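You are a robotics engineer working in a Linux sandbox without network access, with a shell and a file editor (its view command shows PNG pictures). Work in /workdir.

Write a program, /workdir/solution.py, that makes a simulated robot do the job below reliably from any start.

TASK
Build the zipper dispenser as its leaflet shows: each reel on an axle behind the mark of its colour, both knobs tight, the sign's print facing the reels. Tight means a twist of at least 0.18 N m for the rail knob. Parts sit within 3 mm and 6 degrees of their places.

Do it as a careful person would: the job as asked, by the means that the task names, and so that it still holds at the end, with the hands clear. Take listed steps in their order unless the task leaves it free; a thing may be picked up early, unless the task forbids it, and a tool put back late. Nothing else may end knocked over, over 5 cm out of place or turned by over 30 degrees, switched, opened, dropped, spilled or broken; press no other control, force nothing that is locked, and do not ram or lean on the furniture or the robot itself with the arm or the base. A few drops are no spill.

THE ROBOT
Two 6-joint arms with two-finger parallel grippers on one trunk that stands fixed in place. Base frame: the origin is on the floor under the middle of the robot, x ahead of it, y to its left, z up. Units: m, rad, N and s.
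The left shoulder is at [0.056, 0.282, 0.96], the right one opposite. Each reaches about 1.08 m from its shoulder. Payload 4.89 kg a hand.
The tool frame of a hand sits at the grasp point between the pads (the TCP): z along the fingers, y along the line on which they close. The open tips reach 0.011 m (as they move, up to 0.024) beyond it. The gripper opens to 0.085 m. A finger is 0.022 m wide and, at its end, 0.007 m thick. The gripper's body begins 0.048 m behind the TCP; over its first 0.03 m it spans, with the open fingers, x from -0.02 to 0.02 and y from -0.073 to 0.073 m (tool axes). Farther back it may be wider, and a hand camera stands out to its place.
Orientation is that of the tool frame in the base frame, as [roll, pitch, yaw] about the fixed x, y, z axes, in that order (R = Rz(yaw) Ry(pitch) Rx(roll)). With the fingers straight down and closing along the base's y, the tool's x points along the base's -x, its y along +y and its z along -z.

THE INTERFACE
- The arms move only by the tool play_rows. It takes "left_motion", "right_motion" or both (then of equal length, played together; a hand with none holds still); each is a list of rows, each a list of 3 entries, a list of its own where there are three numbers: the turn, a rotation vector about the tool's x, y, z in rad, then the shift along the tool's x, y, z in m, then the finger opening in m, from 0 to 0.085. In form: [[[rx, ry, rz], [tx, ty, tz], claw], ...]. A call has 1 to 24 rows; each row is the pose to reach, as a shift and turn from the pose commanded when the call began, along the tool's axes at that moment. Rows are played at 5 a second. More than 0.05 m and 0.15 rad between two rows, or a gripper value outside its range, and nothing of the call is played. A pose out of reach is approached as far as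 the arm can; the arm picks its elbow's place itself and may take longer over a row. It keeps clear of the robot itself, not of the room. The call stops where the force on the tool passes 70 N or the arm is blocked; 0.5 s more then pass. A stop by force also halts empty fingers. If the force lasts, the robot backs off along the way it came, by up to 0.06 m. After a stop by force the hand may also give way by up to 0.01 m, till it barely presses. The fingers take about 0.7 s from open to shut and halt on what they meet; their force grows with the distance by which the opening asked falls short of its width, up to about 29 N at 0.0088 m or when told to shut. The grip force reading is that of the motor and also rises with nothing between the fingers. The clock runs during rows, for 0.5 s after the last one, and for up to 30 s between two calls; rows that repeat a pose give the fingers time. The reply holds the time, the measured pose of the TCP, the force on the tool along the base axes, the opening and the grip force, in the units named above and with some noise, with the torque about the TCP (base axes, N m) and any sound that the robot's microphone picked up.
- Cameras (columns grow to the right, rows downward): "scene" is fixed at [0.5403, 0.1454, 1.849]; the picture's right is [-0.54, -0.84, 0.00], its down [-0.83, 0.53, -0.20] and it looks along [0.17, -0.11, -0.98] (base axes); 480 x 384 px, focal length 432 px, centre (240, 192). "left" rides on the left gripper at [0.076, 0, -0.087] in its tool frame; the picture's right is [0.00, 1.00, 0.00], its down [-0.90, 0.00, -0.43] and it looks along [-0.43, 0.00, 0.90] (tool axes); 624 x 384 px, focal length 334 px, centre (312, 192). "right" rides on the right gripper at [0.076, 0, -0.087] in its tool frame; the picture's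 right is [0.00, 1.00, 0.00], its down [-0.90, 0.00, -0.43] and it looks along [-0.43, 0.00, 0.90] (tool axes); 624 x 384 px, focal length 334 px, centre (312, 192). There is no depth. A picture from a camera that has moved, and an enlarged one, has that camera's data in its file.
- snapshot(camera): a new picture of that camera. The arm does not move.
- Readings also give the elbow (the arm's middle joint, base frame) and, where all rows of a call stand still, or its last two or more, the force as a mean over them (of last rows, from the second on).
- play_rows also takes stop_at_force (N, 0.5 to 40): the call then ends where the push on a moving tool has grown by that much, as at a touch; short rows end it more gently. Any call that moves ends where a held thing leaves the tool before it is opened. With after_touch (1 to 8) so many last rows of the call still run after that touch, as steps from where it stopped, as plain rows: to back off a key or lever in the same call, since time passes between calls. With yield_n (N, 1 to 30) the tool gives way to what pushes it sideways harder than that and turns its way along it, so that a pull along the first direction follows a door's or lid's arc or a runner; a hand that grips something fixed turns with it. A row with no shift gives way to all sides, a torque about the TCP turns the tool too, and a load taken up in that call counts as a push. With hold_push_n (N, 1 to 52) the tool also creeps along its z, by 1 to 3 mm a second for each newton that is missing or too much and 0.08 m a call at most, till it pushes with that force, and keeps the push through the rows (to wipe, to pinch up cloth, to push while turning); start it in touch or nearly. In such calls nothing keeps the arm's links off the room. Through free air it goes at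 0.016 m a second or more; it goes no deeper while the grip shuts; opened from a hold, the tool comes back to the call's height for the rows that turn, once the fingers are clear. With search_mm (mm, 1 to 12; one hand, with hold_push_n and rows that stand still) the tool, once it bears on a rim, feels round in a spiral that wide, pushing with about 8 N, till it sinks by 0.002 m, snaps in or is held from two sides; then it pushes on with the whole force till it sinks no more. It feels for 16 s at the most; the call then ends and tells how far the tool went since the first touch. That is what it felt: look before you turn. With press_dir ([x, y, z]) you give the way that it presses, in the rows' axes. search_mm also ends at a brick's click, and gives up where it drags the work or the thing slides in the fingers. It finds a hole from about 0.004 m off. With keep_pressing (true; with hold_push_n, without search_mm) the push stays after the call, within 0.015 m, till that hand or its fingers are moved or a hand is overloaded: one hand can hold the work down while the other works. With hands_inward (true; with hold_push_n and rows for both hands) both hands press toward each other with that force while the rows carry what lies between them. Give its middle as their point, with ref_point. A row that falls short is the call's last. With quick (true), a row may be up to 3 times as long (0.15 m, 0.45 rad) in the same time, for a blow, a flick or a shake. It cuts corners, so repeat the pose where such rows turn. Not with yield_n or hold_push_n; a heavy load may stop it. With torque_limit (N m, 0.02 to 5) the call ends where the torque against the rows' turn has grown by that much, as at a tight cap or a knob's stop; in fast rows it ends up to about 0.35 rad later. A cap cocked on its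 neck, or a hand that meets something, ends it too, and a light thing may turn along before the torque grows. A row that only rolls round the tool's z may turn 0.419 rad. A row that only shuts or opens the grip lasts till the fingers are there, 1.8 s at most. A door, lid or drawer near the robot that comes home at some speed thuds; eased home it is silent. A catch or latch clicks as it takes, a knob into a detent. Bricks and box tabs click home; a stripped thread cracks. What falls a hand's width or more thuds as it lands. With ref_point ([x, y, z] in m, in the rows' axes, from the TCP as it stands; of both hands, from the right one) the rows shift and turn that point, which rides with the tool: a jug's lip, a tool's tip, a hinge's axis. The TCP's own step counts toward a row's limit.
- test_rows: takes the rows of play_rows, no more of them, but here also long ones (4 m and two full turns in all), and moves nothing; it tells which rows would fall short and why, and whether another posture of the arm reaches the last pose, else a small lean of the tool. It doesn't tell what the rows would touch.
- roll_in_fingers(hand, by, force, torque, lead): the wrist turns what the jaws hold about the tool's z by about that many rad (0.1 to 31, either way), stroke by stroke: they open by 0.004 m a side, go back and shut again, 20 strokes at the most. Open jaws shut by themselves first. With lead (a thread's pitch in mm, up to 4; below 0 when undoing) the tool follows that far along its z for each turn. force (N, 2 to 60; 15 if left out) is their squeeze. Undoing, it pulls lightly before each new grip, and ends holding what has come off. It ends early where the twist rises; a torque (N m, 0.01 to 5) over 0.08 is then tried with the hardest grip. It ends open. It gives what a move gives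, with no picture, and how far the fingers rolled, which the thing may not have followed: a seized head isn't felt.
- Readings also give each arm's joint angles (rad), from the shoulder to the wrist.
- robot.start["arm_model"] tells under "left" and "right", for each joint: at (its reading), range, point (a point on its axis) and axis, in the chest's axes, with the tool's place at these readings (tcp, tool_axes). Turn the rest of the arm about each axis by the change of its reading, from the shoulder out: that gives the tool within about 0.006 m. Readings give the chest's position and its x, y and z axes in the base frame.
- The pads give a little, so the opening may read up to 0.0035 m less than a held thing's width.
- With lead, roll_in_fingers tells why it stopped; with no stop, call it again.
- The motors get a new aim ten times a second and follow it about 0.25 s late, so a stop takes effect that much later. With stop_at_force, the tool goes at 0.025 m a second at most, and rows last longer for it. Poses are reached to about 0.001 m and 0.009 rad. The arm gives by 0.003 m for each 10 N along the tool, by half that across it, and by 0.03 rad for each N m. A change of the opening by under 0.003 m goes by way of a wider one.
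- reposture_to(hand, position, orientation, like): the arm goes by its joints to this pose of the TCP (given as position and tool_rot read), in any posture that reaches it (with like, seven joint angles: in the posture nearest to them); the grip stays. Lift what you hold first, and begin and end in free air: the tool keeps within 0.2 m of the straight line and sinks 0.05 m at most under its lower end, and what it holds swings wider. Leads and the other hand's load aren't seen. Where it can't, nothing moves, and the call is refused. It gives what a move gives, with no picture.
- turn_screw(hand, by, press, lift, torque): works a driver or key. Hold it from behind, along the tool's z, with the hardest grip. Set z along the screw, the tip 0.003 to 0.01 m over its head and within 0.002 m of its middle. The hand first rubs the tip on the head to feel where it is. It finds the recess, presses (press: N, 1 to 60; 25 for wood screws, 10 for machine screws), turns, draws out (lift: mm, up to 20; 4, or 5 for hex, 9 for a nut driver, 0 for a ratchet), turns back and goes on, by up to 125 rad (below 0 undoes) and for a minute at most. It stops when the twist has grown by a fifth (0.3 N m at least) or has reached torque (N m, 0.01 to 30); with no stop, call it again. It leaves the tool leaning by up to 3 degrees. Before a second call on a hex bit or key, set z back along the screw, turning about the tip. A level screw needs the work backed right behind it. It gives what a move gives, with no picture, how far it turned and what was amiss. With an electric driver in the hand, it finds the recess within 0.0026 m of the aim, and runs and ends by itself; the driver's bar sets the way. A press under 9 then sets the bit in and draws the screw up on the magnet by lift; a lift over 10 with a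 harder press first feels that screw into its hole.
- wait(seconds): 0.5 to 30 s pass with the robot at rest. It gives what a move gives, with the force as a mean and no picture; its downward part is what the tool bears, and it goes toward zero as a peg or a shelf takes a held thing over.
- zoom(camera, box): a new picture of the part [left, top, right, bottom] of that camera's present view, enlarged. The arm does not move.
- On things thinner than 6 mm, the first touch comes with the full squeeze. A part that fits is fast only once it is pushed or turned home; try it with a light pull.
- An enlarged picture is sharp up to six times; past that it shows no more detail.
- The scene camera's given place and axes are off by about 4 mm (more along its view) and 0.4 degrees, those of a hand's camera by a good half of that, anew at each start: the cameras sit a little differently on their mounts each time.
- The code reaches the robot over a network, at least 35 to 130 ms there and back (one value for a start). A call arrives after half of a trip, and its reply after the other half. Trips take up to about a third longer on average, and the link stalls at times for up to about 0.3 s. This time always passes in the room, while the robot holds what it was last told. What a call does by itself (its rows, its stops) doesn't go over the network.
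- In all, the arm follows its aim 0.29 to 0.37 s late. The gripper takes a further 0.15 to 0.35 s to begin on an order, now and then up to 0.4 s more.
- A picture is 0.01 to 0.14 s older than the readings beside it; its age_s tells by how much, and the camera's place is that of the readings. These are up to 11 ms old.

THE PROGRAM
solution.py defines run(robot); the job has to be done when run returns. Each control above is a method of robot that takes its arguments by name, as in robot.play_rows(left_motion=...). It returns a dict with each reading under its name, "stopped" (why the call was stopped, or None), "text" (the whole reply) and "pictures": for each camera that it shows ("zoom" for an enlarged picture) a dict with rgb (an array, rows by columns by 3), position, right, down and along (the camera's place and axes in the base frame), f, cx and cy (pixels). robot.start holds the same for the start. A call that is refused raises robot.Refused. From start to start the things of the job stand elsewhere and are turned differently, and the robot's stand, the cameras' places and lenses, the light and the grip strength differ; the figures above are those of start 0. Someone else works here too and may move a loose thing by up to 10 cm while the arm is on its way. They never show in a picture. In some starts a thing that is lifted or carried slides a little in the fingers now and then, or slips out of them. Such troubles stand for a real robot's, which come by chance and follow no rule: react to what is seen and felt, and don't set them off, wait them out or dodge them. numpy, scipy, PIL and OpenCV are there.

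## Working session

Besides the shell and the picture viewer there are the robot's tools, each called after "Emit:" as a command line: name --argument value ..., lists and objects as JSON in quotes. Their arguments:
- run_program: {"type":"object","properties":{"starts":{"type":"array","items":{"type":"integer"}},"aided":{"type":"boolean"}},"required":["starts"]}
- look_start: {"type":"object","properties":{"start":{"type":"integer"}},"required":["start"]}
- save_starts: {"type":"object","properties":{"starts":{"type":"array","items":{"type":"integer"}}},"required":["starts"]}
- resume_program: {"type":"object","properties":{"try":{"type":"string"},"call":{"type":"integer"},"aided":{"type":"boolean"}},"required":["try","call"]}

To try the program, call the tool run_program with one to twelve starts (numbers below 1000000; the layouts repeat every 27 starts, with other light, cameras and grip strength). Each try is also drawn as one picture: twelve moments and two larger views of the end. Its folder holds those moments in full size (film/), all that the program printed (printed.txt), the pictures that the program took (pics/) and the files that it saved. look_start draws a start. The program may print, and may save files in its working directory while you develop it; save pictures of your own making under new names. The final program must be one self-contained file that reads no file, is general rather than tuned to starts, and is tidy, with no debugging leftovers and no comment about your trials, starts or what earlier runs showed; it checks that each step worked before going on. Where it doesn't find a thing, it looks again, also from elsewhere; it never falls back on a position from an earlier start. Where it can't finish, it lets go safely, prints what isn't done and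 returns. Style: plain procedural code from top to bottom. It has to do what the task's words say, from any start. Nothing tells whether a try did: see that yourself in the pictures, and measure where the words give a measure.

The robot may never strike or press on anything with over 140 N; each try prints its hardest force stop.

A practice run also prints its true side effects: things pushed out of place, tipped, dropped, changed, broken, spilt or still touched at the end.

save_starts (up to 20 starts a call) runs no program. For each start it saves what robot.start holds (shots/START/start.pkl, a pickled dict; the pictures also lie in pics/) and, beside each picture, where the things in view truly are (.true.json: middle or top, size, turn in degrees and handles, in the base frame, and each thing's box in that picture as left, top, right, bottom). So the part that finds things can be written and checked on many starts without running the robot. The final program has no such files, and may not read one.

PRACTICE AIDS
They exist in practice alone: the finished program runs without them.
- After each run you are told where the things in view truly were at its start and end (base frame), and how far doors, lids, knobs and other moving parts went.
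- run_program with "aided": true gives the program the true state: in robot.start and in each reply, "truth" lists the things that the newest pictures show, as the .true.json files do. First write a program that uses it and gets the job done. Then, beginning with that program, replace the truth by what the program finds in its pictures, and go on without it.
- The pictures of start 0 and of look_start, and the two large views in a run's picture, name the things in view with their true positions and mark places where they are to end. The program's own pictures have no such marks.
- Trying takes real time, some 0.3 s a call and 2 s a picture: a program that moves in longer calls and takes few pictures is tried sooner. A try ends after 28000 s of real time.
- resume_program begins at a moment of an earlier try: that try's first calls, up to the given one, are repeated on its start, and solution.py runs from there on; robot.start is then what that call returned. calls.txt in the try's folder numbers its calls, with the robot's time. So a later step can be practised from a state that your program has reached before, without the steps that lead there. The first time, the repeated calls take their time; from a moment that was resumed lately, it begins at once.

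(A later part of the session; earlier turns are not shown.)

Emit:
run_program --starts '[0,1,2,3,4,5]' --aided true

```text
start 0: the program ran to its end; ended at 2276 s after 1014 calls; force stops 0; side effects: none; picture: runs/016_start0/film.png
truly, at the start (base frame, m): slotted upright middle [0.724, -0.367, 0.781], turned 57.0 degrees; slotted upright middle [0.813, -0.349, 0.781], turned 94.0 degrees; slotted upright middle [0.938, -0.091, 0.781], turned -18.0 degrees; slotted upright middle [0.608, 0.055, 0.781], turned 8.0 degrees; slotted upright middle [0.647, -0.321, 0.79], turned 159.0 degrees; reel axle middle [0.653, 0.408, 0.767], turned 180.0 degrees; black zipper tape reel middle [0.744, 0.298, 0.791], turned 180.0 degrees; reel axle middle [0.653, 0.318, 0.767], turned 180.0 degrees; pink zipper tape reel middle [0.863, 0.418, 0.791], turned 180.0 degrees; reel axle middle [0.647, -0.142, 0.767], turned 180.0 degrees; teal zipper tape reel middle [0.745, 0.418, 0.791], turned 180.0 degrees; reel axle middle [0.647, -0.232, 0.767], turned 180.0 degrees; yellow zipper tape reel middle [0.862, 0.298, 0.791], turned 180.0 degrees; guide rail middle [0.657, 0.073, 0.756], turned -90.0 degrees; header sign middle [0.894, -0.197, 0.828], turned -90.0 degrees; rail knob middle [0.654, 0.253, 0.759], turned -90.0 degrees
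truly, at the end (base frame, m): slotted upright middle [0.813, 0.073, 0.796], turned 89.0 degrees; slotted upright middle [0.813, 0.017, 0.796], turned -90.0 degrees; slotted upright middle [0.813, -0.039, 0.796], turned 89.0 degrees; slotted upright middle [0.814, 0.185, 0.796], turned -90.0 degrees; slotted upright middle [0.814, 0.129, 0.796], turned -91.0 degrees; reel axle middle [0.813, 0.045, 0.821], turned 0.0 degrees; black zipper tape reel middle [0.814, 0.157, 0.82], turned 180.0 degrees; reel axle middle [0.812, -0.011, 0.821], turned 0.0 degrees; pink zipper tape reel middle [0.813, 0.101, 0.82], turned 180.0 degrees; reel axle middle [0.813, 0.101, 0.821], turned 0.0 degrees; teal zipper tape reel middle [0.813, 0.045, 0.82], turned -180.0 degrees; reel axle middle [0.814, 0.157, 0.821], turned 180.0 degrees; yellow zipper tape reel middle [0.812, -0.01, 0.82], turned 0.0 degrees; guide rail middle [0.737, 0.073, 0.778], turned -90.0 degrees; header sign middle [0.866, 0.073, 0.831], turned -90.0 degrees; rail knob middle [0.738, 0.202, 0.795], turned 90.0 degrees
Looking the bench over again: the sign doesn't go in
The dispenser is built.

start 1: the program ran to its end; ended at 1083 s after 580 calls; force stops 0; side effects: none; picture: runs/016_start1/film.png
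truly, at the start (base frame, m): slotted upright middle [1.035, -0.314, 0.781], turned 148.0 degrees; slotted upright middle [0.987, -0.389, 0.781], turned 164.0 degrees; slotted upright middle [0.86, -0.407, 0.791], turned -16.0 degrees; slotted upright middle [0.652, -0.191, 0.781], turned 14.0 degrees; slotted upright middle [0.77, -0.426, 0.79], turned 58.0 degrees; reel axle middle [0.703, 0.308, 0.767], turned 180.0 degrees; black zipper tape reel middle [0.794, 0.198, 0.791], turned 180.0 degrees; reel axle middle [0.703, 0.218, 0.767], turned 180.0 degrees; pink zipper tape reel middle [0.912, 0.318, 0.791], turned 180.0 degrees; reel axle middle [0.697, -0.242, 0.767], turned 180.0 degrees; teal zipper tape reel middle [0.794, 0.318, 0.791], turned 180.0 degrees; reel axle middle [0.697, -0.332, 0.767], turned 180.0 degrees; yellow zipper tape reel middle [0.912, 0.198, 0.791], turned 180.0 degrees; guide rail middle [0.707, -0.027, 0.756], turned -90.0 degrees; header sign middle [0.944, -0.297, 0.828], turned -90.0 degrees; rail knob middle [0.704, 0.153, 0.759], turned -90.0 degrees
truly, at the end (base frame, m): slotted upright middle [1.035, -0.314, 0.781], turned 148.0 degrees; slotted upright middle [0.987, -0.389, 0.781], turned 164.0 degrees; slotted upright middle [0.864, -0.027, 0.796], turned 90.0 degrees; slotted upright middle [0.864, 0.085, 0.796], turned -90.0 degrees; slotted upright middle [0.864, 0.028, 0.796], turned 90.0 degrees; reel axle middle [0.703, 0.308, 0.767], turned 180.0 degrees; black zipper tape reel middle [0.794, 0.198, 0.791], turned 180.0 degrees; reel axle middle [0.703, 0.218, 0.767], turned 180.0 degrees; pink zipper tape reel middle [0.912, 0.318, 0.791], turned 180.0 degrees; reel axle middle [0.697, -0.242, 0.767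], turned 180.0 degrees; teal zipper tape reel middle [0.794, 0.318, 0.791], turned 180.0 degrees; reel axle middle [0.697, -0.332, 0.767], turned 180.0 degrees; yellow zipper tape reel middle [0.912, 0.198, 0.791], turned 180.0 degrees; guide rail middle [0.707, -0.027, 0.756], turned -90.0 degrees; header sign middle [0.945, -0.297, 0.828], turned -90.0 degrees; rail knob middle [0.704, 0.153, 0.759], turned -90.0 degrees
Looking the bench over again: there is no way for the upright
Looking the bench over again: there is no way for the upright
Looking the bench over again: there is no way for the upright
Not done: upright 4, upright 5, rail, knob 1, knob 2, reel 1, reel 2, reel 3, reel 4, sign

start 2: the program ran to its end; ended at 1541 s after 813 calls; force stops 0; side effects: none; picture: runs/016_start2/film.png
truly, at the start (base frame, m): slotted upright middle [0.66, -0.325, 0.79], turned 72.0 degrees; slotted upright middle [0.762, -0.315, 0.79], turned 177.0 degrees; slotted upright middle [0.965, -0.043, 0.752], turned -24.0 degrees; slotted upright middle [0.956, -0.197, 0.781], turned 14.0 degrees; slotted upright middle [0.606, -0.147, 0.781], turned 158.0 degrees; reel axle middle [0.653, 0.408, 0.767], turned 180.0 degrees; black zipper tape reel middle [0.744, 0.298, 0.791], turned 180.0 degrees; reel axle middle [0.653, 0.318, 0.767], turned 180.0 degrees; pink zipper tape reel middle [0.863, 0.418, 0.791], turned 180.0 degrees; reel axle middle [0.647, -0.142, 0.767], turned 180.0 degrees; teal zipper tape reel middle [0.745, 0.418, 0.791], turned 180.0 degrees; reel axle middle [0.647, -0.232, 0.767], turned 180.0 degrees; yellow zipper tape reel middle [0.862, 0.298, 0.791], turned 180.0 degrees; guide rail middle [0.635, 0.072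, 0.756], turned 88.0 degrees; header sign middle [0.894, -0.197, 0.828], turned -90.0 degrees; rail knob middle [0.654, 0.253, 0.759], turned -90.0 degrees
truly, at the end (base frame, m): slotted upright middle [0.814, 0.073, 0.796], turned 90.0 degrees; slotted upright middle [0.814, 0.129, 0.796], turned 90.0 degrees; slotted upright middle [0.814, -0.039, 0.796], turned 90.0 degrees; slotted upright middle [0.814, 0.017, 0.796], turned 90.0 degrees; slotted upright middle [0.814, 0.185, 0.796], turned 90.0 degrees; reel axle middle [0.653, 0.408, 0.767], turned 180.0 degrees; black zipper tape reel middle [0.744, 0.298, 0.791], turned 180.0 degrees; reel axle middle [0.653, 0.318, 0.767], turned 180.0 degrees; pink zipper tape reel middle [0.863, 0.418, 0.791], turned 180.0 degrees; reel axle middle [0.647, -0.142, 0.767], turned 180.0 degrees; teal zipper tape reel middle [0.745, 0.418, 0.791], turned 180.0 degrees; reel axle middle [0.647, -0.232, 0.767], turned 180.0 degrees; yellow zipper tape reel middle [0.862, 0.298, 0.791], turned 180.0 degrees; guide rail middle [0.738, 0.072, 0.778], turned 90.0 degrees; header sign middle [0.897, -0.197, 0.828], turned -90.0 degrees; rail knob middle [0.698, 0.198, 0.759], turned 47.0 degrees
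Looking the bench over again: the knob doesn't get tight
Looking the bench over again: the knob doesn't go in
Looking the bench over again: the knob doesn't go in
Not done: knob 1, knob 2, reel 1, reel 2, reel 3, reel 4, sign

start 3: the program ran to its end; ended at 29 s after 3 calls; force stops 0; side effects: none; picture: runs/016_start3/film.png
truly, at the start (base frame, m): slotted upright middle [0.939, 0.01, 0.781], turned 6.0 degrees; slotted upright middle [0.655, -0.291, 0.79], turned 86.0 degrees; slotted upright middle [0.915, -0.071, 0.79], turned -168.0 degrees; slotted upright middle [0.727, -0.351, 0.781], turned -85.0 degrees; slotted upright middle [0.955, -0.177, 0.781], turned -52.0 degrees; reel axle middle [0.653, 0.408, 0.767], turned 180.0 degrees; black zipper tape reel middle [0.744, 0.298, 0.791], turned 180.0 degrees; reel axle middle [0.653, 0.318, 0.767], turned 180.0 degrees; pink zipper tape reel middle [0.863, 0.418, 0.791], turned 180.0 degrees; reel axle middle [0.647, -0.142, 0.767], turned 180.0 degrees; teal zipper tape reel middle [0.745, 0.418, 0.791], turned 180.0 degrees; reel axle middle [0.647, -0.232, 0.767], turned 180.0 degrees; yellow zipper tape reel middle [0.862, 0.298, 0.791], turned 180.0 degrees; guide rail middle [0.657, 0.073, 0.756], turned -90.0 degrees; header sign middle [0.894, -0.197, 0.828], turned -90.0 degrees; rail knob middle [0.661, 0.241, 0.759], turned -88.0 degrees
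truly, at the end (base frame, m): slotted upright middle [0.939, 0.01, 0.781], turned 6.0 degrees; slotted upright middle [0.655, -0.291, 0.79], turned 86.0 degrees; slotted upright middle [0.915, -0.071, 0.79], turned -168.0 degrees; slotted upright middle [0.727, -0.351, 0.781], turned -85.0 degrees; slotted upright middle [0.955, -0.177, 0.781], turned -52.0 degrees; reel axle middle [0.653, 0.408, 0.767], turned 180.0 degrees; black zipper tape reel middle [0.744, 0.298, 0.791], turned 180.0 degrees; reel axle middle [0.653, 0.318, 0.767], turned 180.0 degrees; pink zipper tape reel middle [0.863, 0.418, 0.791], turned 180.0 degrees; reel axle middle [0.647, -0.142, 0.767], turned 180.0 degrees; teal zipper tape reel middle [0.745, 0.418, 0.791], turned 180.0 degrees; reel axle middle [0.647, -0.232, 0.767], turned 180.0 degrees; yellow zipper tape reel middle [0.862, 0.298, 0.791], turned 180.0 degrees; guide rail middle [0.657, 0.073, 0.756], turned -90.0 degrees; header sign middle [0.894, -0.197, 0.828], turned -90.0 degrees; rail knob middle [0.661, 0.241, 0.759], turned -88.0 degrees
Looking the bench over again: the left arm can't get out of the way
Looking the bench over again: the left arm can't get out of the way
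Looking the bench over again: the left arm can't get out of the way
The hands aren't clear: the left arm can't get out of the way
Not done: upright 1, upright 2, upright 3, upright 4, upright 5, rail, knob 1, knob 2, reel 1, reel 2, reel 3, reel 4, sign

start 4: the program ran to its end; ended at 1138 s after 666 calls; force stops 0; side effects: none; picture: runs/016_start4/film.png
truly, at the start (base frame, m): slotted upright middle [0.81, -0.45, 0.781], turned 10.0 degrees; slotted upright middle [0.719, -0.463, 0.781], turned 135.0 degrees; slotted upright middle [0.951, -0.143, 0.76], turned 28.0 degrees; slotted upright middle [0.945, -0.298, 0.781], turned -21.0 degrees; slotted upright middle [0.602, -0.141, 0.781], turned -179.0 degrees; reel axle middle [0.652, 0.308, 0.767], turned 180.0 degrees; black zipper tape reel middle [0.744, 0.198, 0.791], turned -180.0 degrees; reel axle middle [0.652, 0.218, 0.767], turned -180.0 degrees; pink zipper tape reel middle [0.862, 0.318, 0.791], turned -180.0 degrees; reel axle middle [0.647, -0.242, 0.767], turned -180.0 degrees; teal zipper tape reel middle [0.744, 0.318, 0.791], turned -180.0 degrees; reel axle middle [0.647, -0.332, 0.767], turned 180.0 degrees; yellow zipper tape reel middle [0.862, 0.198, 0.791], turned -180.0 degrees; guide rail middle [0.657, -0.027, 0.756], turned -90.0 degrees; header sign middle [0.894, -0.297, 0.828], turned -90.0 degrees; rail knob middle [0.654, 0.153, 0.759], turned -90.0 degrees
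truly, at the end (base frame, m): slotted upright middle [0.814, -0.005, 0.783], turned 111.0 degrees; slotted upright middle [0.767, -0.53, 0.752], turned 149.0 degrees; slotted upright middle [0.951, -0.143, 0.76], turned 17.0 degrees; slotted upright middle [0.945, -0.298, 0.781], turned -21.0 degrees; slotted upright middle [0.814, 0.085, 0.796], turned 90.0 degrees; reel axle middle [0.652, 0.308, 0.767], turned 180.0 degrees; black zipper tape reel middle [0.744, 0.198, 0.791], turned 180.0 degrees; reel axle middle [0.652, 0.218, 0.767], turned 180.0 degrees; pink zipper tape reel middle [0.862, 0.318, 0.791], turned 180.0 degrees; reel axle middle [0.647, -0.242, 0.767], turned 180.0 degrees; teal zipper tape reel middle [0.744, 0.318, 0.791], turned 180.0 degrees; reel axle middle [0.647, -0.332, 0.767], turned 180.0 degrees; yellow zipper tape reel middle [0.862, 0.198, 0.791], turned 180.0 degrees; guide rail middle [0.657, -0.027, 0.756], turned -90.0 degrees; header sign middle [0.897, -0.297, 0.828], turned -90.0 degrees; rail knob middle [0.654, 0.153, 0.759], turned -90.0 degrees
Looking the bench over again: the upright doesn't sit in its place
Looking the bench over again: the upright doesn't go in
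Looking the bench over again: the upright doesn't go in
Not done: upright 2, upright 3, upright 4, upright 5, rail, knob 1, knob 2, reel 1, reel 2, reel 3, reel 4, sign

start 5: the program ran to its end; ended at 2123 s after 974 calls; force stops 0; side effects: none; picture: runs/016_start5/film.png
truly, at the start (base frame, m): slotted upright middle [0.973, -0.247, 0.781], turned -64.0 degrees; slotted upright middle [0.738, -0.366, 0.781], turned -97.0 degrees; slotted upright middle [0.642, -0.303, 0.79], turned 91.0 degrees; slotted upright middle [0.717, -0.132, 0.792], turned -90.0 degrees; slotted upright middle [0.742, -0.245, 0.778], turned -85.0 degrees; reel axle middle [0.653, 0.408, 0.767], turned 180.0 degrees; black zipper tape reel middle [0.744, 0.298, 0.791], turned 180.0 degrees; reel axle middle [0.653, 0.318, 0.767], turned 180.0 degrees; pink zipper tape reel middle [0.863, 0.418, 0.791], turned 180.0 degrees; reel axle middle [0.647, -0.142, 0.767], turned 180.0 degrees; teal zipper tape reel middle [0.745, 0.418, 0.791], turned 180.0 degrees; reel axle middle [0.647, -0.232, 0.767], turned 180.0 degrees; yellow zipper tape reel middle [0.862, 0.298, 0.791], turned 180.0 degrees; guide rail middle [0.657, 0.073, 0.756], turned -90.0 degrees; header sign middle [0.894, -0.197, 0.828], turned -90.0 degrees; rail knob middle [0.654, 0.253, 0.759], turned -90.0 degrees
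truly, at the end (base frame, m): slotted upright middle [0.813, 0.016, 0.796], turned -90.0 degrees; slotted upright middle [0.814, 0.073, 0.796], turned 90.0 degrees; slotted upright middle [0.813, 0.128, 0.796], turned 89.0 degrees; slotted upright middle [0.814, 0.185, 0.796], turned -90.0 degrees; slotted upright middle [0.813, -0.039, 0.796], turned -91.0 degrees; black zipper tape reel middle [0.814, 0.157, 0.82], turned 180.0 degrees; reel axle middle [0.745, 0.418, 0.79], turned -179.0 degrees; pink zipper tape reel middle [0.813, 0.101, 0.82], turned -180.0 degrees; reel axle middle [0.814, 0.101, 0.821], turned 0.0 degrees; teal zipper tape reel middle [0.745, 0.418, 0.791], turned -180.0 degrees; reel axle middle [0.648, -0.232, 0.767], turned 180.0 degrees; yellow zipper tape reel middle [0.863, 0.298, 0.791], turned 180.0 degrees; guide rail middle [0.737, 0.072, 0.778], turned -90.0 degrees; header sign middle [0.897, -0.198, 0.828], turned -90.0 degrees; rail knob middle [0.738, 0.201, 0.795], turned -153.0 degrees; rail knob middle [0.737, -0.055, 0.795], turned -93.0 degrees
Looking the bench over again: the upright doesn't go in
Looking the bench over again: the fingers missed the rail
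Looking the bench over again: there is no way to the axle's ends
Looking the bench over again: the left arm can't get out of the way
Looking the bench over again: the left arm can't get out of the way
The hands aren't clear: the left arm can't get out of the way
Not done: reel 3, reel 4, sign
```

```bash
cd /workdir; sed -n '/===== fit_sign/,$p' runs/016_start0/log.txt | grep -v "^\S* t=\S* real=\S*      " | cut -c1-210 | head -90
```

```text
[718 t=1709 real=2524] ===== fit_sign ((67, 0, 0),)
[718 t=1709 real=2524] checkpoint sign
[723 t=1721 real=2539] inspect True sign [ 894.5 -197.8  820.9] tilt 5.7 yaw 0.0 sup 0.73 cpu 1.9
[723 t=1721 real=2539]   plan_move cost 1.38 cpu 0
[723 t=1721 real=2539] plan right cost 1.38 w 5  z pick [ -8.6  50.1 -86.1] z place [ -0.1  50.  -86.6] tcp in part [ -0.  -27.5 148. ] to [869.5  72.2 757. ] skew 0
[727 t=1732 real=2550]  refit take_hold sign sup 0.79 moved [-0.3  0.  -0.1] [-0.   0.1 -0.3]
[730 t=1738 real=2559]  picked, width 5.4 force [ 1.9 -0.2 -0.5]
[732 t=1741 real=2566]  refit check_grip sign sup 0.83 moved [-1.7  0.3 -1.2] [0.6 2.2 0.2]
[734 t=1744 real=2572]  refit check_grip sign sup 0.82 moved [ 1.1  0.2 -2.2] [ 0.1 -0.3  0.1]
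[742 t=1760 real=2597]  refit line_up sign sup 0.81 moved [-1.3 -0.7 -1.4] [ 0.5 -0.9  0.6] r 0.50 [-1.9 -1.9  0.9] l 0.67 [ 0.5 -0.   0.3] l 0.00 [0. 0. 0.]
[745 t=1766 real=2606]     play_rows stopped: stopped in row 10 (right hand): the force on the tool changed by as much as was asked; the commanded pose now 
[745 t=1766 real=2606]   push left 13.1 [0.6 0.  1.4] [-100.  -60.   10.]
[753 t=1786 real=2639]  refit line_up sign sup 0.81 moved [-1.7 -0.3  1.4] [ 0.1 -0.2  0.2] r 0.53 [-2.2 -1.9  0.9] l 0.74 [ 0.6 -2.9  0. ] l 0.00 [0. 0. 0.]
[756 t=1792 real=2647]     play_rows stopped: stopped in row 10 (right hand): the force on the tool changed by as much as was asked; the commanded pose now 
[756 t=1792 real=2647]   push left 12.9 [0.5 0.7 0. ] [ 20. -50.  10.]
[764 t=1812 real=2676]  refit line_up sign sup 0.74 moved [ 0.1 -0.7 -4.1] [ 0.  -1.2  0.3] r 0.67 [1.9 0.5 0.3] l 0.74 [ 0.5 -0.2  0.1] l 0.00 [0. 0. 0.]
[767 t=1817 real=2684]     play_rows stopped: stopped in row 9 (right hand): the force on the tool changed by as much as was asked; the commanded pose now l
[767 t=1817 real=2684]   push left 15.9 [ 0.4 -0.3  2.1] [110. -20. -20.]
[775 t=1836 real=2710]  refit line_up sign sup 0.71 moved [-1.9  0.2 -2. ] [ 0.1 -1.5  0.1] r 0.60 [2.3 0.2 1.6] l 0.65 [1.2 0.6 1.3] l 0.00 [0. 0. 0.]
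[778 t=1842 real=2719]     play_rows stopped: stopped in row 6 (right hand): the force on the tool changed by as much as was asked; the commanded pose now l
[778 t=1842 real=2719]   push left 19.0 [-0.8  0.6  0.2] [30. 30. 40.]
[779 t=1843 real=2721] TROUBLE the sign doesn't go in
[779 t=1843 real=2721] ===== clear_hands ()
[779 t=1843 real=2721] checkpoint clear_hands
[781 t=1848 real=2727]  refit check_grip sign sup 0.76 moved [-2.3  0.   2. ] [-0.1 -0.4 -0.1]
[784 t=1853 real=2733]     play_rows stopped: stopped in row 9 (right hand): the force on the tool changed by as much as was asked; the commanded pose now l
[784 t=1853 real=2733]   push left 26.2 [-0.5  0.6  0.7] [30.  0. 20.]
[925 t=2051 real=2916]  refit follow_base base sup 0.91 moved [-1.   0.6 -0.2] [ 0.   0.  -0.3]
[925 t=2051 real=2940]  refit is_seated upright sup 0.83 moved [ 0.4  0.  -0.2] [-0.6  0.2  0.3]
[925 t=2051 real=2940]  refit is_seated upright sup 0.71 moved [0.7 0.1 0.3] [ 0.1 -0.3 -0.3]
[925 t=2051 real=2940]  refit is_seated upright sup 0.74 moved [-0.5 -0.1  0.2] [ 0.1  0.3 -0.6]
[925 t=2051 real=2940]  refit is_seated upright sup 0.65 moved [-0.3  0.4  0.1] [0.1 0.  0.2]
[925 t=2051 real=2940]  refit is_seated upright sup 0.80 moved [-0.4 -0.3  0.6] [ 0.3  0.  -0.1]
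[925 t=2051 real=2941]  refit is_seated rail sup 0.77 moved [0.1 0.4 0.8] [-0.1  0.2  0. ]
[925 t=2051 real=2941]  refit is_seated knob sup 0.82 moved [-0.4 -0.  -2. ] [ 0. -0.  0.]
[925 t=2051 real=2941]  refit is_seated knob sup 0.72 moved [ 0.3 -0.3 -3.2] [ 0. -0. -0.]
[932 t=2091 real=2963]  refit is_seated knob sup 0.71 moved [-0.4  0.5 -0.7] [-0.  0. -0.] r 0.77 [ 1.4 -0.6 -0.7] r 0.41 [0. 0. 0.] r 0.47 [ 2.5 -0.6  2.1]
[932 t=2091 real=2964]  refit is_seated reel sup 0.80 moved [-0.9  0.6 -0.4] [0.1 0.  0. ]
[932 t=2091 real=2964]  refit is_seated reel sup 0.83 moved [ 0.4 -0.1  0.2] [-0.1  0.1  0. ]
[932 t=2091 real=2964]  refit is_seated reel sup 0.73 moved [ 0.2  0.  -0.7] [ 0.5 -0.  -0. ]
[932 t=2091 real=2964]  refit is_seated reel sup 0.83 moved [ 0.2 -0.4  0.5] [0.4 0.1 0. ]
[932 t=2091 real=2968] survey 64 cpu 57
[932 t=2091 real=2969] ===== fit_sign ((67, 0, 0),)
[932 t=2091 real=2969] checkpoint sign
[936 t=2103 real=2979] inspect True sign [ 895.6 -200.3  827. ] tilt 6.1 yaw 0.0 sup 0.81 cpu 0.6
[936 t=2103 real=2979]   plan_move cost 1.42 cpu 0
[936 t=2103 real=2979] plan right cost 1.42 w 5  z pick [ -9.3  50.4 -85.9] z place [  0.2  50.  -86.6] tcp in part [ -0.  -27.5 148. ] to [868.5  72.4 756.8] skew 0
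[940 t=2112 real=2987]  refit take_hold sign sup 0.71 moved [-1.1  0.2  0.1] [-0.1  0.2 -0.2]
[943 t=2118 real=2992]  picked, width 5.1000000000000005 force [ 1.9 -0.4 -1. ]
[945 t=2121 real=2997]  refit check_grip sign sup 0.80 moved [-1.5  0.3  1. ] [ 0.7 -0.3 -0.2]
[947 t=2124 real=3002]  refit check_grip sign sup 0.82 moved [ 0.2  0.2 -0.5] [0.1 0.3 0.1]
[955 t=2141 real=3028]  refit line_up sign sup 0.83 moved [ 0.1 -0.6 -0.6] [ 0.2 -0.2  1. ] r 0.52 [-2.3 -0.5  0.9] l 0.65 [-0.  -0.   0.3] l 0.55 [-0. -0. -0.]
[958 t=2147 real=3034]     play_rows stopped: stopped in row 9 (right hand): the force on the tool changed by as much as was asked; the commanded pose now l
[958 t=2147 real=3034]   push left 14.9 [-0.3 -0.3  0.9] [ 50.   0. -20.]
[966 t=2169 real=3059]  refit line_up sign sup 0.76 moved [ 1.3  1.1 -3. ] [-0.4 -0.3 -0.6] r 0.62 [ 1.9 -2.9 -0.3] l 0.66 [-0.   0.1  0.2] l 0.55 [-0.1  0.  -0.1]
[969 t=2174 real=3064]     play_rows stopped: stopped in row 7 (right hand): the force on the tool changed by as much as was asked; the commanded pose now l
[969 t=2174 real=3064]   push left 15.9 [1.2 0.2 1.2] [140.  10.  20.]
[974 t=2188 real=3083]  refit line_up sign sup 0.79 moved [-1.8 -0.1  5.2] [ 0.2  0.7 -0.3] r 0.60 [2.1 0.2 1.6] l 0.69 [-1.2 -1.9  0.5]
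[977 t=2196 real=3092]     play_rows stopped: stopped in row 19 (right hand): the force on the tool changed by as much as was asked; the commanded pose now 
[977 t=2196 real=3092]   push left -1.2 [ 0.2 -0.5  0.6] [ 10. -10. -10.]
[981 t=2199 real=3099]  refit is_seated sign sup 0.71 moved [ 0.9  3.8 -0.3] [ 0.  -1.9  0.3] l 0.41 [0. 0. 0.] r 0.67 [ 1.  -0.5  2. ]
[988 t=2219 real=3117]  refit is_seated sign sup 0.55 moved [-0.6 -0.1 -0.7] [0.2 0.  0.2] l 0.75 [-0.2  0.5 -0.8] l 0.72 [-0.1  0.5  0.9] l 0.00 [0. 0. 0.]
[988 t=2219 real=3117] ===== clear_hands ()
[988 t=2219 real=3117] checkpoint clear_hands
[1014 t=2276 real=3164]  refit follow_base base sup 0.93 moved [ 0. -0. -0.] [-0. -0.  0.]
[1014 t=2276 real=3164]  refit is_seated upright sup 0.84 moved [ 0.3  0.7 -0.7] [-0.1 -0.   0. ]
[1014 t=2276 real=3164]  refit is_seated upright sup 0.72 moved [0.3 0.9 0.1] [-0.  -0.2 -0.1]
[1014 t=2276 real=3164]  refit is_seated upright sup 0.75 moved [-0.3 -0.5 -0.2] [ 0.1  0.4 -0.4]
[1014 t=2276 real=3164]  refit is_seated upright sup 0.70 moved [-0.3  0.   0. ] [-0.3  0.4  0.4]
[1014 t=2276 real=3164]  refit is_seated upright sup 0.75 moved [-0.3 -0.4 -0.2] [-0.3  0.1 -0.3]
[1014 t=2276 real=3164]  refit is_seated rail sup 0.81 moved [0.2 0.1 0.4] [-0.1  0.6 -0. ]
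[1014 t=2276 real=3164]  refit is_seated knob sup 0.61 moved [-0.   0.1 -1.8] [ 0. -0. -0.]
[1014 t=2276 real=3164]  refit is_seated knob sup 0.62 moved [-0.5 -0.2  0.5] [-0. -0.  0.]
[1014 t=2276 real=3164]  refit is_seated reel sup 0.69 moved [-1.   0.9 -0.3] [0.1 0.3 0. ]
[1014 t=2276 real=3164]  refit is_seated reel sup 0.82 moved [-0.7 -0.   0.1] [-0.2 -0.   0. ]
[1014 t=2276 real=3164]  refit is_seated reel sup 0.82 moved [-1.2  0.1 -0.7] [ 0.4 -0.   0. ]
[1014 t=2276 real=3164]  refit is_seated reel sup 0.89 moved [-0.2 -0.5  0.4] [ 0.2 -0.4  0. ]
[1014 t=2276 real=3164]  refit is_seated sign sup 0.64 moved [-1.   0.6 -0.9] [0.  0.4 0.1]
[1014 t=2276 real=3164] ===== clear_hands ()
[1014 t=2276 real=3164] checkpoint clear_hands
[1014 t=2276 real=3164] END 13
```

```bash
cd /workdir && grep -v "^\S* t=\S* real=\S*      " runs/016_start4/log.txt | cut -c1-210 | sed -n '1,200p' | grep -v checkpoint | head -90
```

```text
[28 t=69 real=41] ===== clear_hands ()
[176 t=259 real=440] survey 71 cpu 111
[176 t=259 real=440] ===== fit_upright ((11, 112, 0),)
[181 t=299 real=468] inspect True upright [ 601.8 -141.1  776.7] tilt 0.1 yaw -89.3 sup 0.80 cpu 0.8
[181 t=299 real=468]   plan_move cost 0.13 cpu 1
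[181 t=299 real=468] plan left cost 0.13 w 50  z pick [   0.1   -0.  -100. ] z place [  -0.1   -0.  -100. ] tcp in part [ 0.   0.  51.4] to [813.8  84.5 771.3] skew 0
[186 t=313 real=477]  refit take_hold upright sup 0.71 moved [ 0.7 -0.6  0.6] [-0.1 -0.2  0.3]
[189 t=320 real=482]  picked, width 50.2 force [ 0.   0.2 -0.7]
[191 t=322 real=485]  refit check_grip upright sup 0.77 moved [-0.2  0.5 -0.2] [-0.   0.4 -0.1]
[193 t=328 real=491]  refit check_grip upright sup 0.79 moved [-1.   0.6  0.4] [ 0.1  0.3 -0.1]
[198 t=337 real=499]  refit line_up upright sup 0.75 moved [ 1.2  0.9 -1.7] [-0.3 -0.4 -0. ] l 0.81 [-0.1  0.3  0. ] r 0.87 [ 0.6 -0.   1.1]
[201 t=344 real=510]   push left 0.6 [-3.9  1.1 11.8] [70.  0. 10.]
[205 t=349 real=516]  refit is_seated upright sup 0.87 moved [ 0.4 -0.4 -0.1] [-1.1 -0.2 -0.2] l 0.87 [-0.2  0.3  0. ] r 0.85 [ 0.7 -0.1  0.9]
[205 t=349 real=516] ===== fit_upright ((11, 56, 0),)
[210 t=363 real=528] inspect True upright [ 809.4 -450.2  776.8] tilt 0.2 yaw 99.9 sup 0.85 cpu 0.9
[210 t=363 real=528]   plan_move cost 0.27 cpu 0
[210 t=363 real=528] plan right cost 0.27 w 50  z pick [ 25.8   4.5 -96.5] z place [ -0.   25.9 -96.6] tcp in part [ 0.   1.9 53.2] to [813.8  28.5 771.3] skew 0
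[214 t=373 real=533]  refit take_hold upright sup 0.85 moved [0.7 0.5 1. ] [-0.  -0.2  0. ]
[217 t=381 real=537]  picked, width 50.1 force [-0.5  0.5  0.1]
[219 t=383 real=540]  refit check_grip upright sup 0.82 moved [-0.1  0.2  0.2] [ 0.   0.5 -0. ]
[221 t=388 real=547]  refit check_grip upright sup 0.34 moved [17.5  0.4 -5.8] [-0.3 13.3  1.2]
[223 t=391 real=552]     play_rows stopped: stopped in row 3 (right hand): the force on the tool changed by as much as was asked; the commanded pose now l
[226 t=395 real=562]  refit line_up upright sup 0.23 moved [-1.8 -0.4  4. ] [-0.4 -2.3  0.4] r 0.75 [ 0.6 -1.   0.7] l 0.72 [ 0.  -0.2 -0.2]
[229 t=404 real=579]   push left -7.3 [0.1 0.8 2. ] [-190.    0.  -30.]
[233 t=408 real=584]  refit is_seated upright sup 0.30 moved [ 1.2  1.3 -4.5] [-2.5 -1.2  0.2] l 0.89 [-0.2  0.2 -0.4] r 0.76 [ 0.6 -1.   0.8]
[240 t=425 real=596]  refit is_seated upright sup 0.18 moved [3.8 3.2 1.2] [0.4 1.9 0.4] l 0.70 [-0.2  0.1 -0. ] l 0.85 [-0.4 -0.6  1. ] l 0.75 [ 0.1  0.2 -0.5]
[240 t=425 real=596]   NOT SEATED upright [813.8  28.5 793.3] tilt 0.0 yaw 180.0 sup 0.85
[240 t=425 real=596] TROUBLE the upright doesn't sit in its place
[240 t=425 real=596] ===== clear_hands ()
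[394 t=638 real=780]  refit follow_base base sup 0.87 moved [-0.1 -0.1 -0.3] [ 0. -0. -0.]
[394 t=638 real=819]  refit is_seated upright sup 0.85 moved [ 0.5 -0.3  0.3] [-0.3 -0.2  0. ]
[394 t=638 real=857] survey 72 cpu 100
[394 t=638 real=857] ===== fit_upright ((11, 56, 0),)
[399 t=677 real=885] inspect True upright [ 718.7 -462.8  777.4] tilt 0.1 yaw 45.0 sup 0.85 cpu 0.7
[399 t=677 real=885]   plan_move cost 0.38 cpu 0
[399 t=677 real=885] plan right cost 0.38 w 50  z pick [ 18.5 -18.4 -96.5] z place [ -0.   25.9 -96.6] tcp in part [-0.  -3.5 59. ] to [813.7  28.4 770.9] skew 0
[403 t=688 real=892]  refit take_hold upright sup 0.86 moved [ 0.6 -0.5  0.7] [0.1 0.1 0.2]
[406 t=695 real=898]  picked, width 50.1 force [ 0.  -0.3  0.8]
[408 t=698 real=902]  refit check_grip upright sup 0.87 moved [0.3 0.3 0.3] [ 0.1  0.1 -0.2]
[411 t=706 real=914]  refit check_grip upright sup 0.81 moved [0.1 0.2 4.2] [-0.1  0.5  0.1]
[413 t=708 real=922]     play_rows stopped: stopped in row 3 (right hand): the force on the tool changed by as much as was asked; the commanded pose now l
[416 t=712 real=935]  refit line_up upright sup 0.76 moved [ 1.3  0.2 -1.2] [-0.2 -0.8 -0.7] r 0.83 [ 0.3 -0.7  0.3] l 0.74 [-0.  -0.2 -0.3]
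[419 t=720 real=955]     play_rows stopped: stopped in row 14 (right hand): the force on the tool changed by as much as was asked; the commanded pose now 
[419 t=720 real=955]   push left 13.8 [-0.3 -0.6  3.3] [ 10.  50. -10.]
[423 t=724 real=966]  refit line_up upright sup 0.27 moved [-10.1   0.3  -2.7] [ 0.  -0.1  0.4] r 0.85 [ 0.5 -0.8  0.3] l 0.77 [-0.3  0.1 -0.4]
[426 t=730 real=979]     play_rows stopped: stopped in row 14 (right hand): the force on the tool changed by as much as was asked; the commanded pose now 
[426 t=730 real=979]   push left 14.0 [ 0.3 -0.3  1.3] [ 30. -10.  20.]
[430 t=733 real=987]  refit line_up upright sup 0.27 moved [-1.9  0.3 -1.7] [  0.6 -10.    0.1] r 0.90 [ 0.3 -0.7 -0. ] l 0.82 [-0.2 -0.  -0.3]
[433 t=740 real=999]     play_rows stopped: stopped in row 15 (right hand): the force on the tool changed by as much as was asked; the commanded pose now 
[433 t=740 real=999]   push left 13.6 [0.4 0.5 1.8] [ 50. -80.   0.]
[437 t=744 real=1008]  refit line_up upright sup 0.27 moved [-1.4  0.5 -0. ] [ 0.9 -5.6  0.2] r 0.87 [ 0.4 -0.9  0.1] l 0.80 [-0.1  0.1 -0.3]
[440 t=750 real=1019]     play_rows stopped: stopped in row 15 (right hand): the force on the tool changed by as much as was asked; the commanded pose now 
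[440 t=750 real=1019]   push left 13.7 [0.3 0.3 0.1] [ 20. -50.  10.]
[441 t=752 real=1024] TROUBLE the upright doesn't go in
[441 t=752 real=1024] ===== clear_hands ()
[444 t=761 real=1039]  refit check_grip upright sup 0.36 moved [-4.4 -0.1 -8.1] [  0.2 -13.9  -0.2]
[448 t=773 real=1058]   push left -4.6 [ 0.3 -0.2 -0.8] [30.  0. 20.]
[608 t=995 real=1277]  refit follow_base base sup 0.87 moved [ 0.3 -0.1 -0.1] [ 0. -0. -0.]
[608 t=995 real=1335]  refit is_seated upright sup 0.83 moved [ 0.3 -0.2  0.3] [-0.4 -0.   0. ]
[608 t=995 real=1370] survey 73 cpu 98
[608 t=995 real=1370] ===== fit_upright ((11, 56, 0),)
[613 t=1036 real=1411] inspect True upright [1002.7 -420.2  777.2] tilt 0.3 yaw -91.7 sup 0.88 cpu 0.6
[613 t=1036 real=1412]   plan_move cost 0.53 cpu 0
[613 t=1036 real=1412] plan right cost 0.53 w 50  z pick [ 26.1  -1.3 -96.5] z place [ -0.   25.9 -96.6] tcp in part [ 0.   3.5 59. ] to [814.   28.3 770.9] skew 0
[617 t=1046 real=1423]  refit take_hold upright sup 0.84 moved [ 0.8 -0.1 -0.4] [ 0.1 -0.1  0. ]
[620 t=1053 real=1431]  picked, width 50.2 force [ 0.  -0.3 -0.2]
[622 t=1056 real=1435]  refit check_grip upright sup 0.83 moved [-0.6  0.2 -0.2] [-0.2  0.8  0.1]
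[625 t=1065 real=1450]  refit check_grip upright sup 0.81 moved [-0.3  0.3  0.6] [ 0.   0.6 -0. ]
[627 t=1067 real=1457]     play_rows stopped: stopped in row 3 (right hand): the force on the tool changed by as much as was asked; the commanded pose now l
[630 t=1071 real=1474]  refit line_up upright sup 0.74 moved [ 1.4 -0.1 -1.7] [ 0.1 -0.5 -0.6] r 0.84 [ 0.7 -1.1  0.3] l 0.77 [-0.7  0.5  0.5]
[633 t=1078 real=1495]     play_rows stopped: stopped in row 12 (right hand): the force on the tool changed by as much as was asked; the commanded pose now 
[633 t=1078 real=1495]   push left 18.2 [0.  1.1 2.5] [ 0. 20. 10.]
[637 t=1081 real=1503]  refit line_up upright sup 0.35 moved [-12.9   0.8  -6.8] [-0.3 -1.9 -0.3] r 0.85 [ 0.8 -1.3  0.2] l 0.75 [-1.1  0.3  1.6]
[640 t=1087 real=1516]     play_rows stopped: stopped in row 11 (right hand): the force on the tool changed by as much as was asked; the commanded pose now 
[640 t=1087 real=1516]   push left 18.0 [ 0.2 -0.3  0.4] [ 0. 30.  0.]
[644 t=1090 real=1524]  refit line_up upright sup 0.36 moved [-2.1  0.4 -9.1] [ -0.1 -11.4   0.7] r 0.85 [ 0.8 -1.1  0.2] l 0.72 [ 0.2  0.  -0.2]
[647 t=1096 real=1536]     play_rows stopped: stopped in row 12 (right hand): the force on the tool changed by as much as was asked; the commanded pose now 
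[647 t=1096 real=1536]   push left 18.2 [0.3 0.5 0.7] [  0.  20. -30.]
[651 t=1100 real=1544]  refit line_up upright sup 0.29 moved [-13.1   0.7  -5.3] [-0.4 -3.1 -0.1] r 0.85 [ 0.8 -1.1  0.2] l 0.73 [-0.5  0.5  0.5]
[654 t=1106 real=1556]     play_rows stopped: stopped in row 12 (right hand): the force on the tool changed by as much as was asked; the commanded pose now 
[654 t=1106 real=1556]   push left 18.1 [-0.3  0.7  1.5] [ 20.  40. -20.]
[655 t=1108 real=1560] TROUBLE the upright doesn't go in
[655 t=1108 real=1560] ===== clear_hands ()
[658 t=1115 real=1572]  refit check_grip upright sup 0.42 moved [ -3.1   0.1 -10.5] [ 0.1 -3.1  0.2]
[662 t=1127 real=1588]   push left -5.2 [ 0.2  1.1 -1.1] [ 10. -30. -10.]
[666 t=1138 real=1599] END 1
```

```bash
cd /workdir && ls && wc -l src/*.py dev/*.py && cat build.sh && ls runs | tail -30
```

```text
__pycache__
build.sh
dev
mont.py
pics
runs
shots
solution.py
src
start0
tr.py
   363 src/p1_shapes.py
   545 src/p2_vision.py
   320 src/p3_motion.py
   189 src/p4_survey.py
   366 src/p5_grasp.py
   218 src/p6_task.py
    55 dev/cal0.py
    19 dev/cal1.py
    34 dev/cal2.py
    22 dev/e1.py
    18 dev/e2.py
    22 dev/e3.py
    10 dev/ed.py
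    95 dev/lib0.py
   114 dev/lib1.py
    32 dev/off.py
    28 dev/prep.py
    40 dev/st1.py
     5 dev/t1.py
    22 dev/t2.py
     8 dev/t3.py
    22 dev/t4.py
    19 dev/t5.py
     6 dev/t6.py
    23 dev/tail_a.py
    59 dev/tail_common.py
    80 dev/tail_log.py
     6 dev/tail_probe.py
    10 dev/tail_r.py
    14 dev/tail_s.py
    26 dev/vt.py
  2790 total
#!/bin/bash
cd /workdir
if [ -z "$1" ]; then cat src/p*.py > solution.py; else cat src/p*.py dev/tail_common.py "$@" > solution.py; fi
python3 -m py_compile solution.py && wc -l solution.py
004_start1
004_start10
004_start4
004_start5
004_start6
004_start7
004_start8
004_start9
005_start0
006_start0
007_start0
008_start0
009_start0
010_start0
011_start0
012_start0
013_start0
014_start0
014_start1
014_start2
014_start5
014_start8
014_start9
015_start8
016_start0
016_start1
016_start2
016_start3
016_start4
016_start5
```

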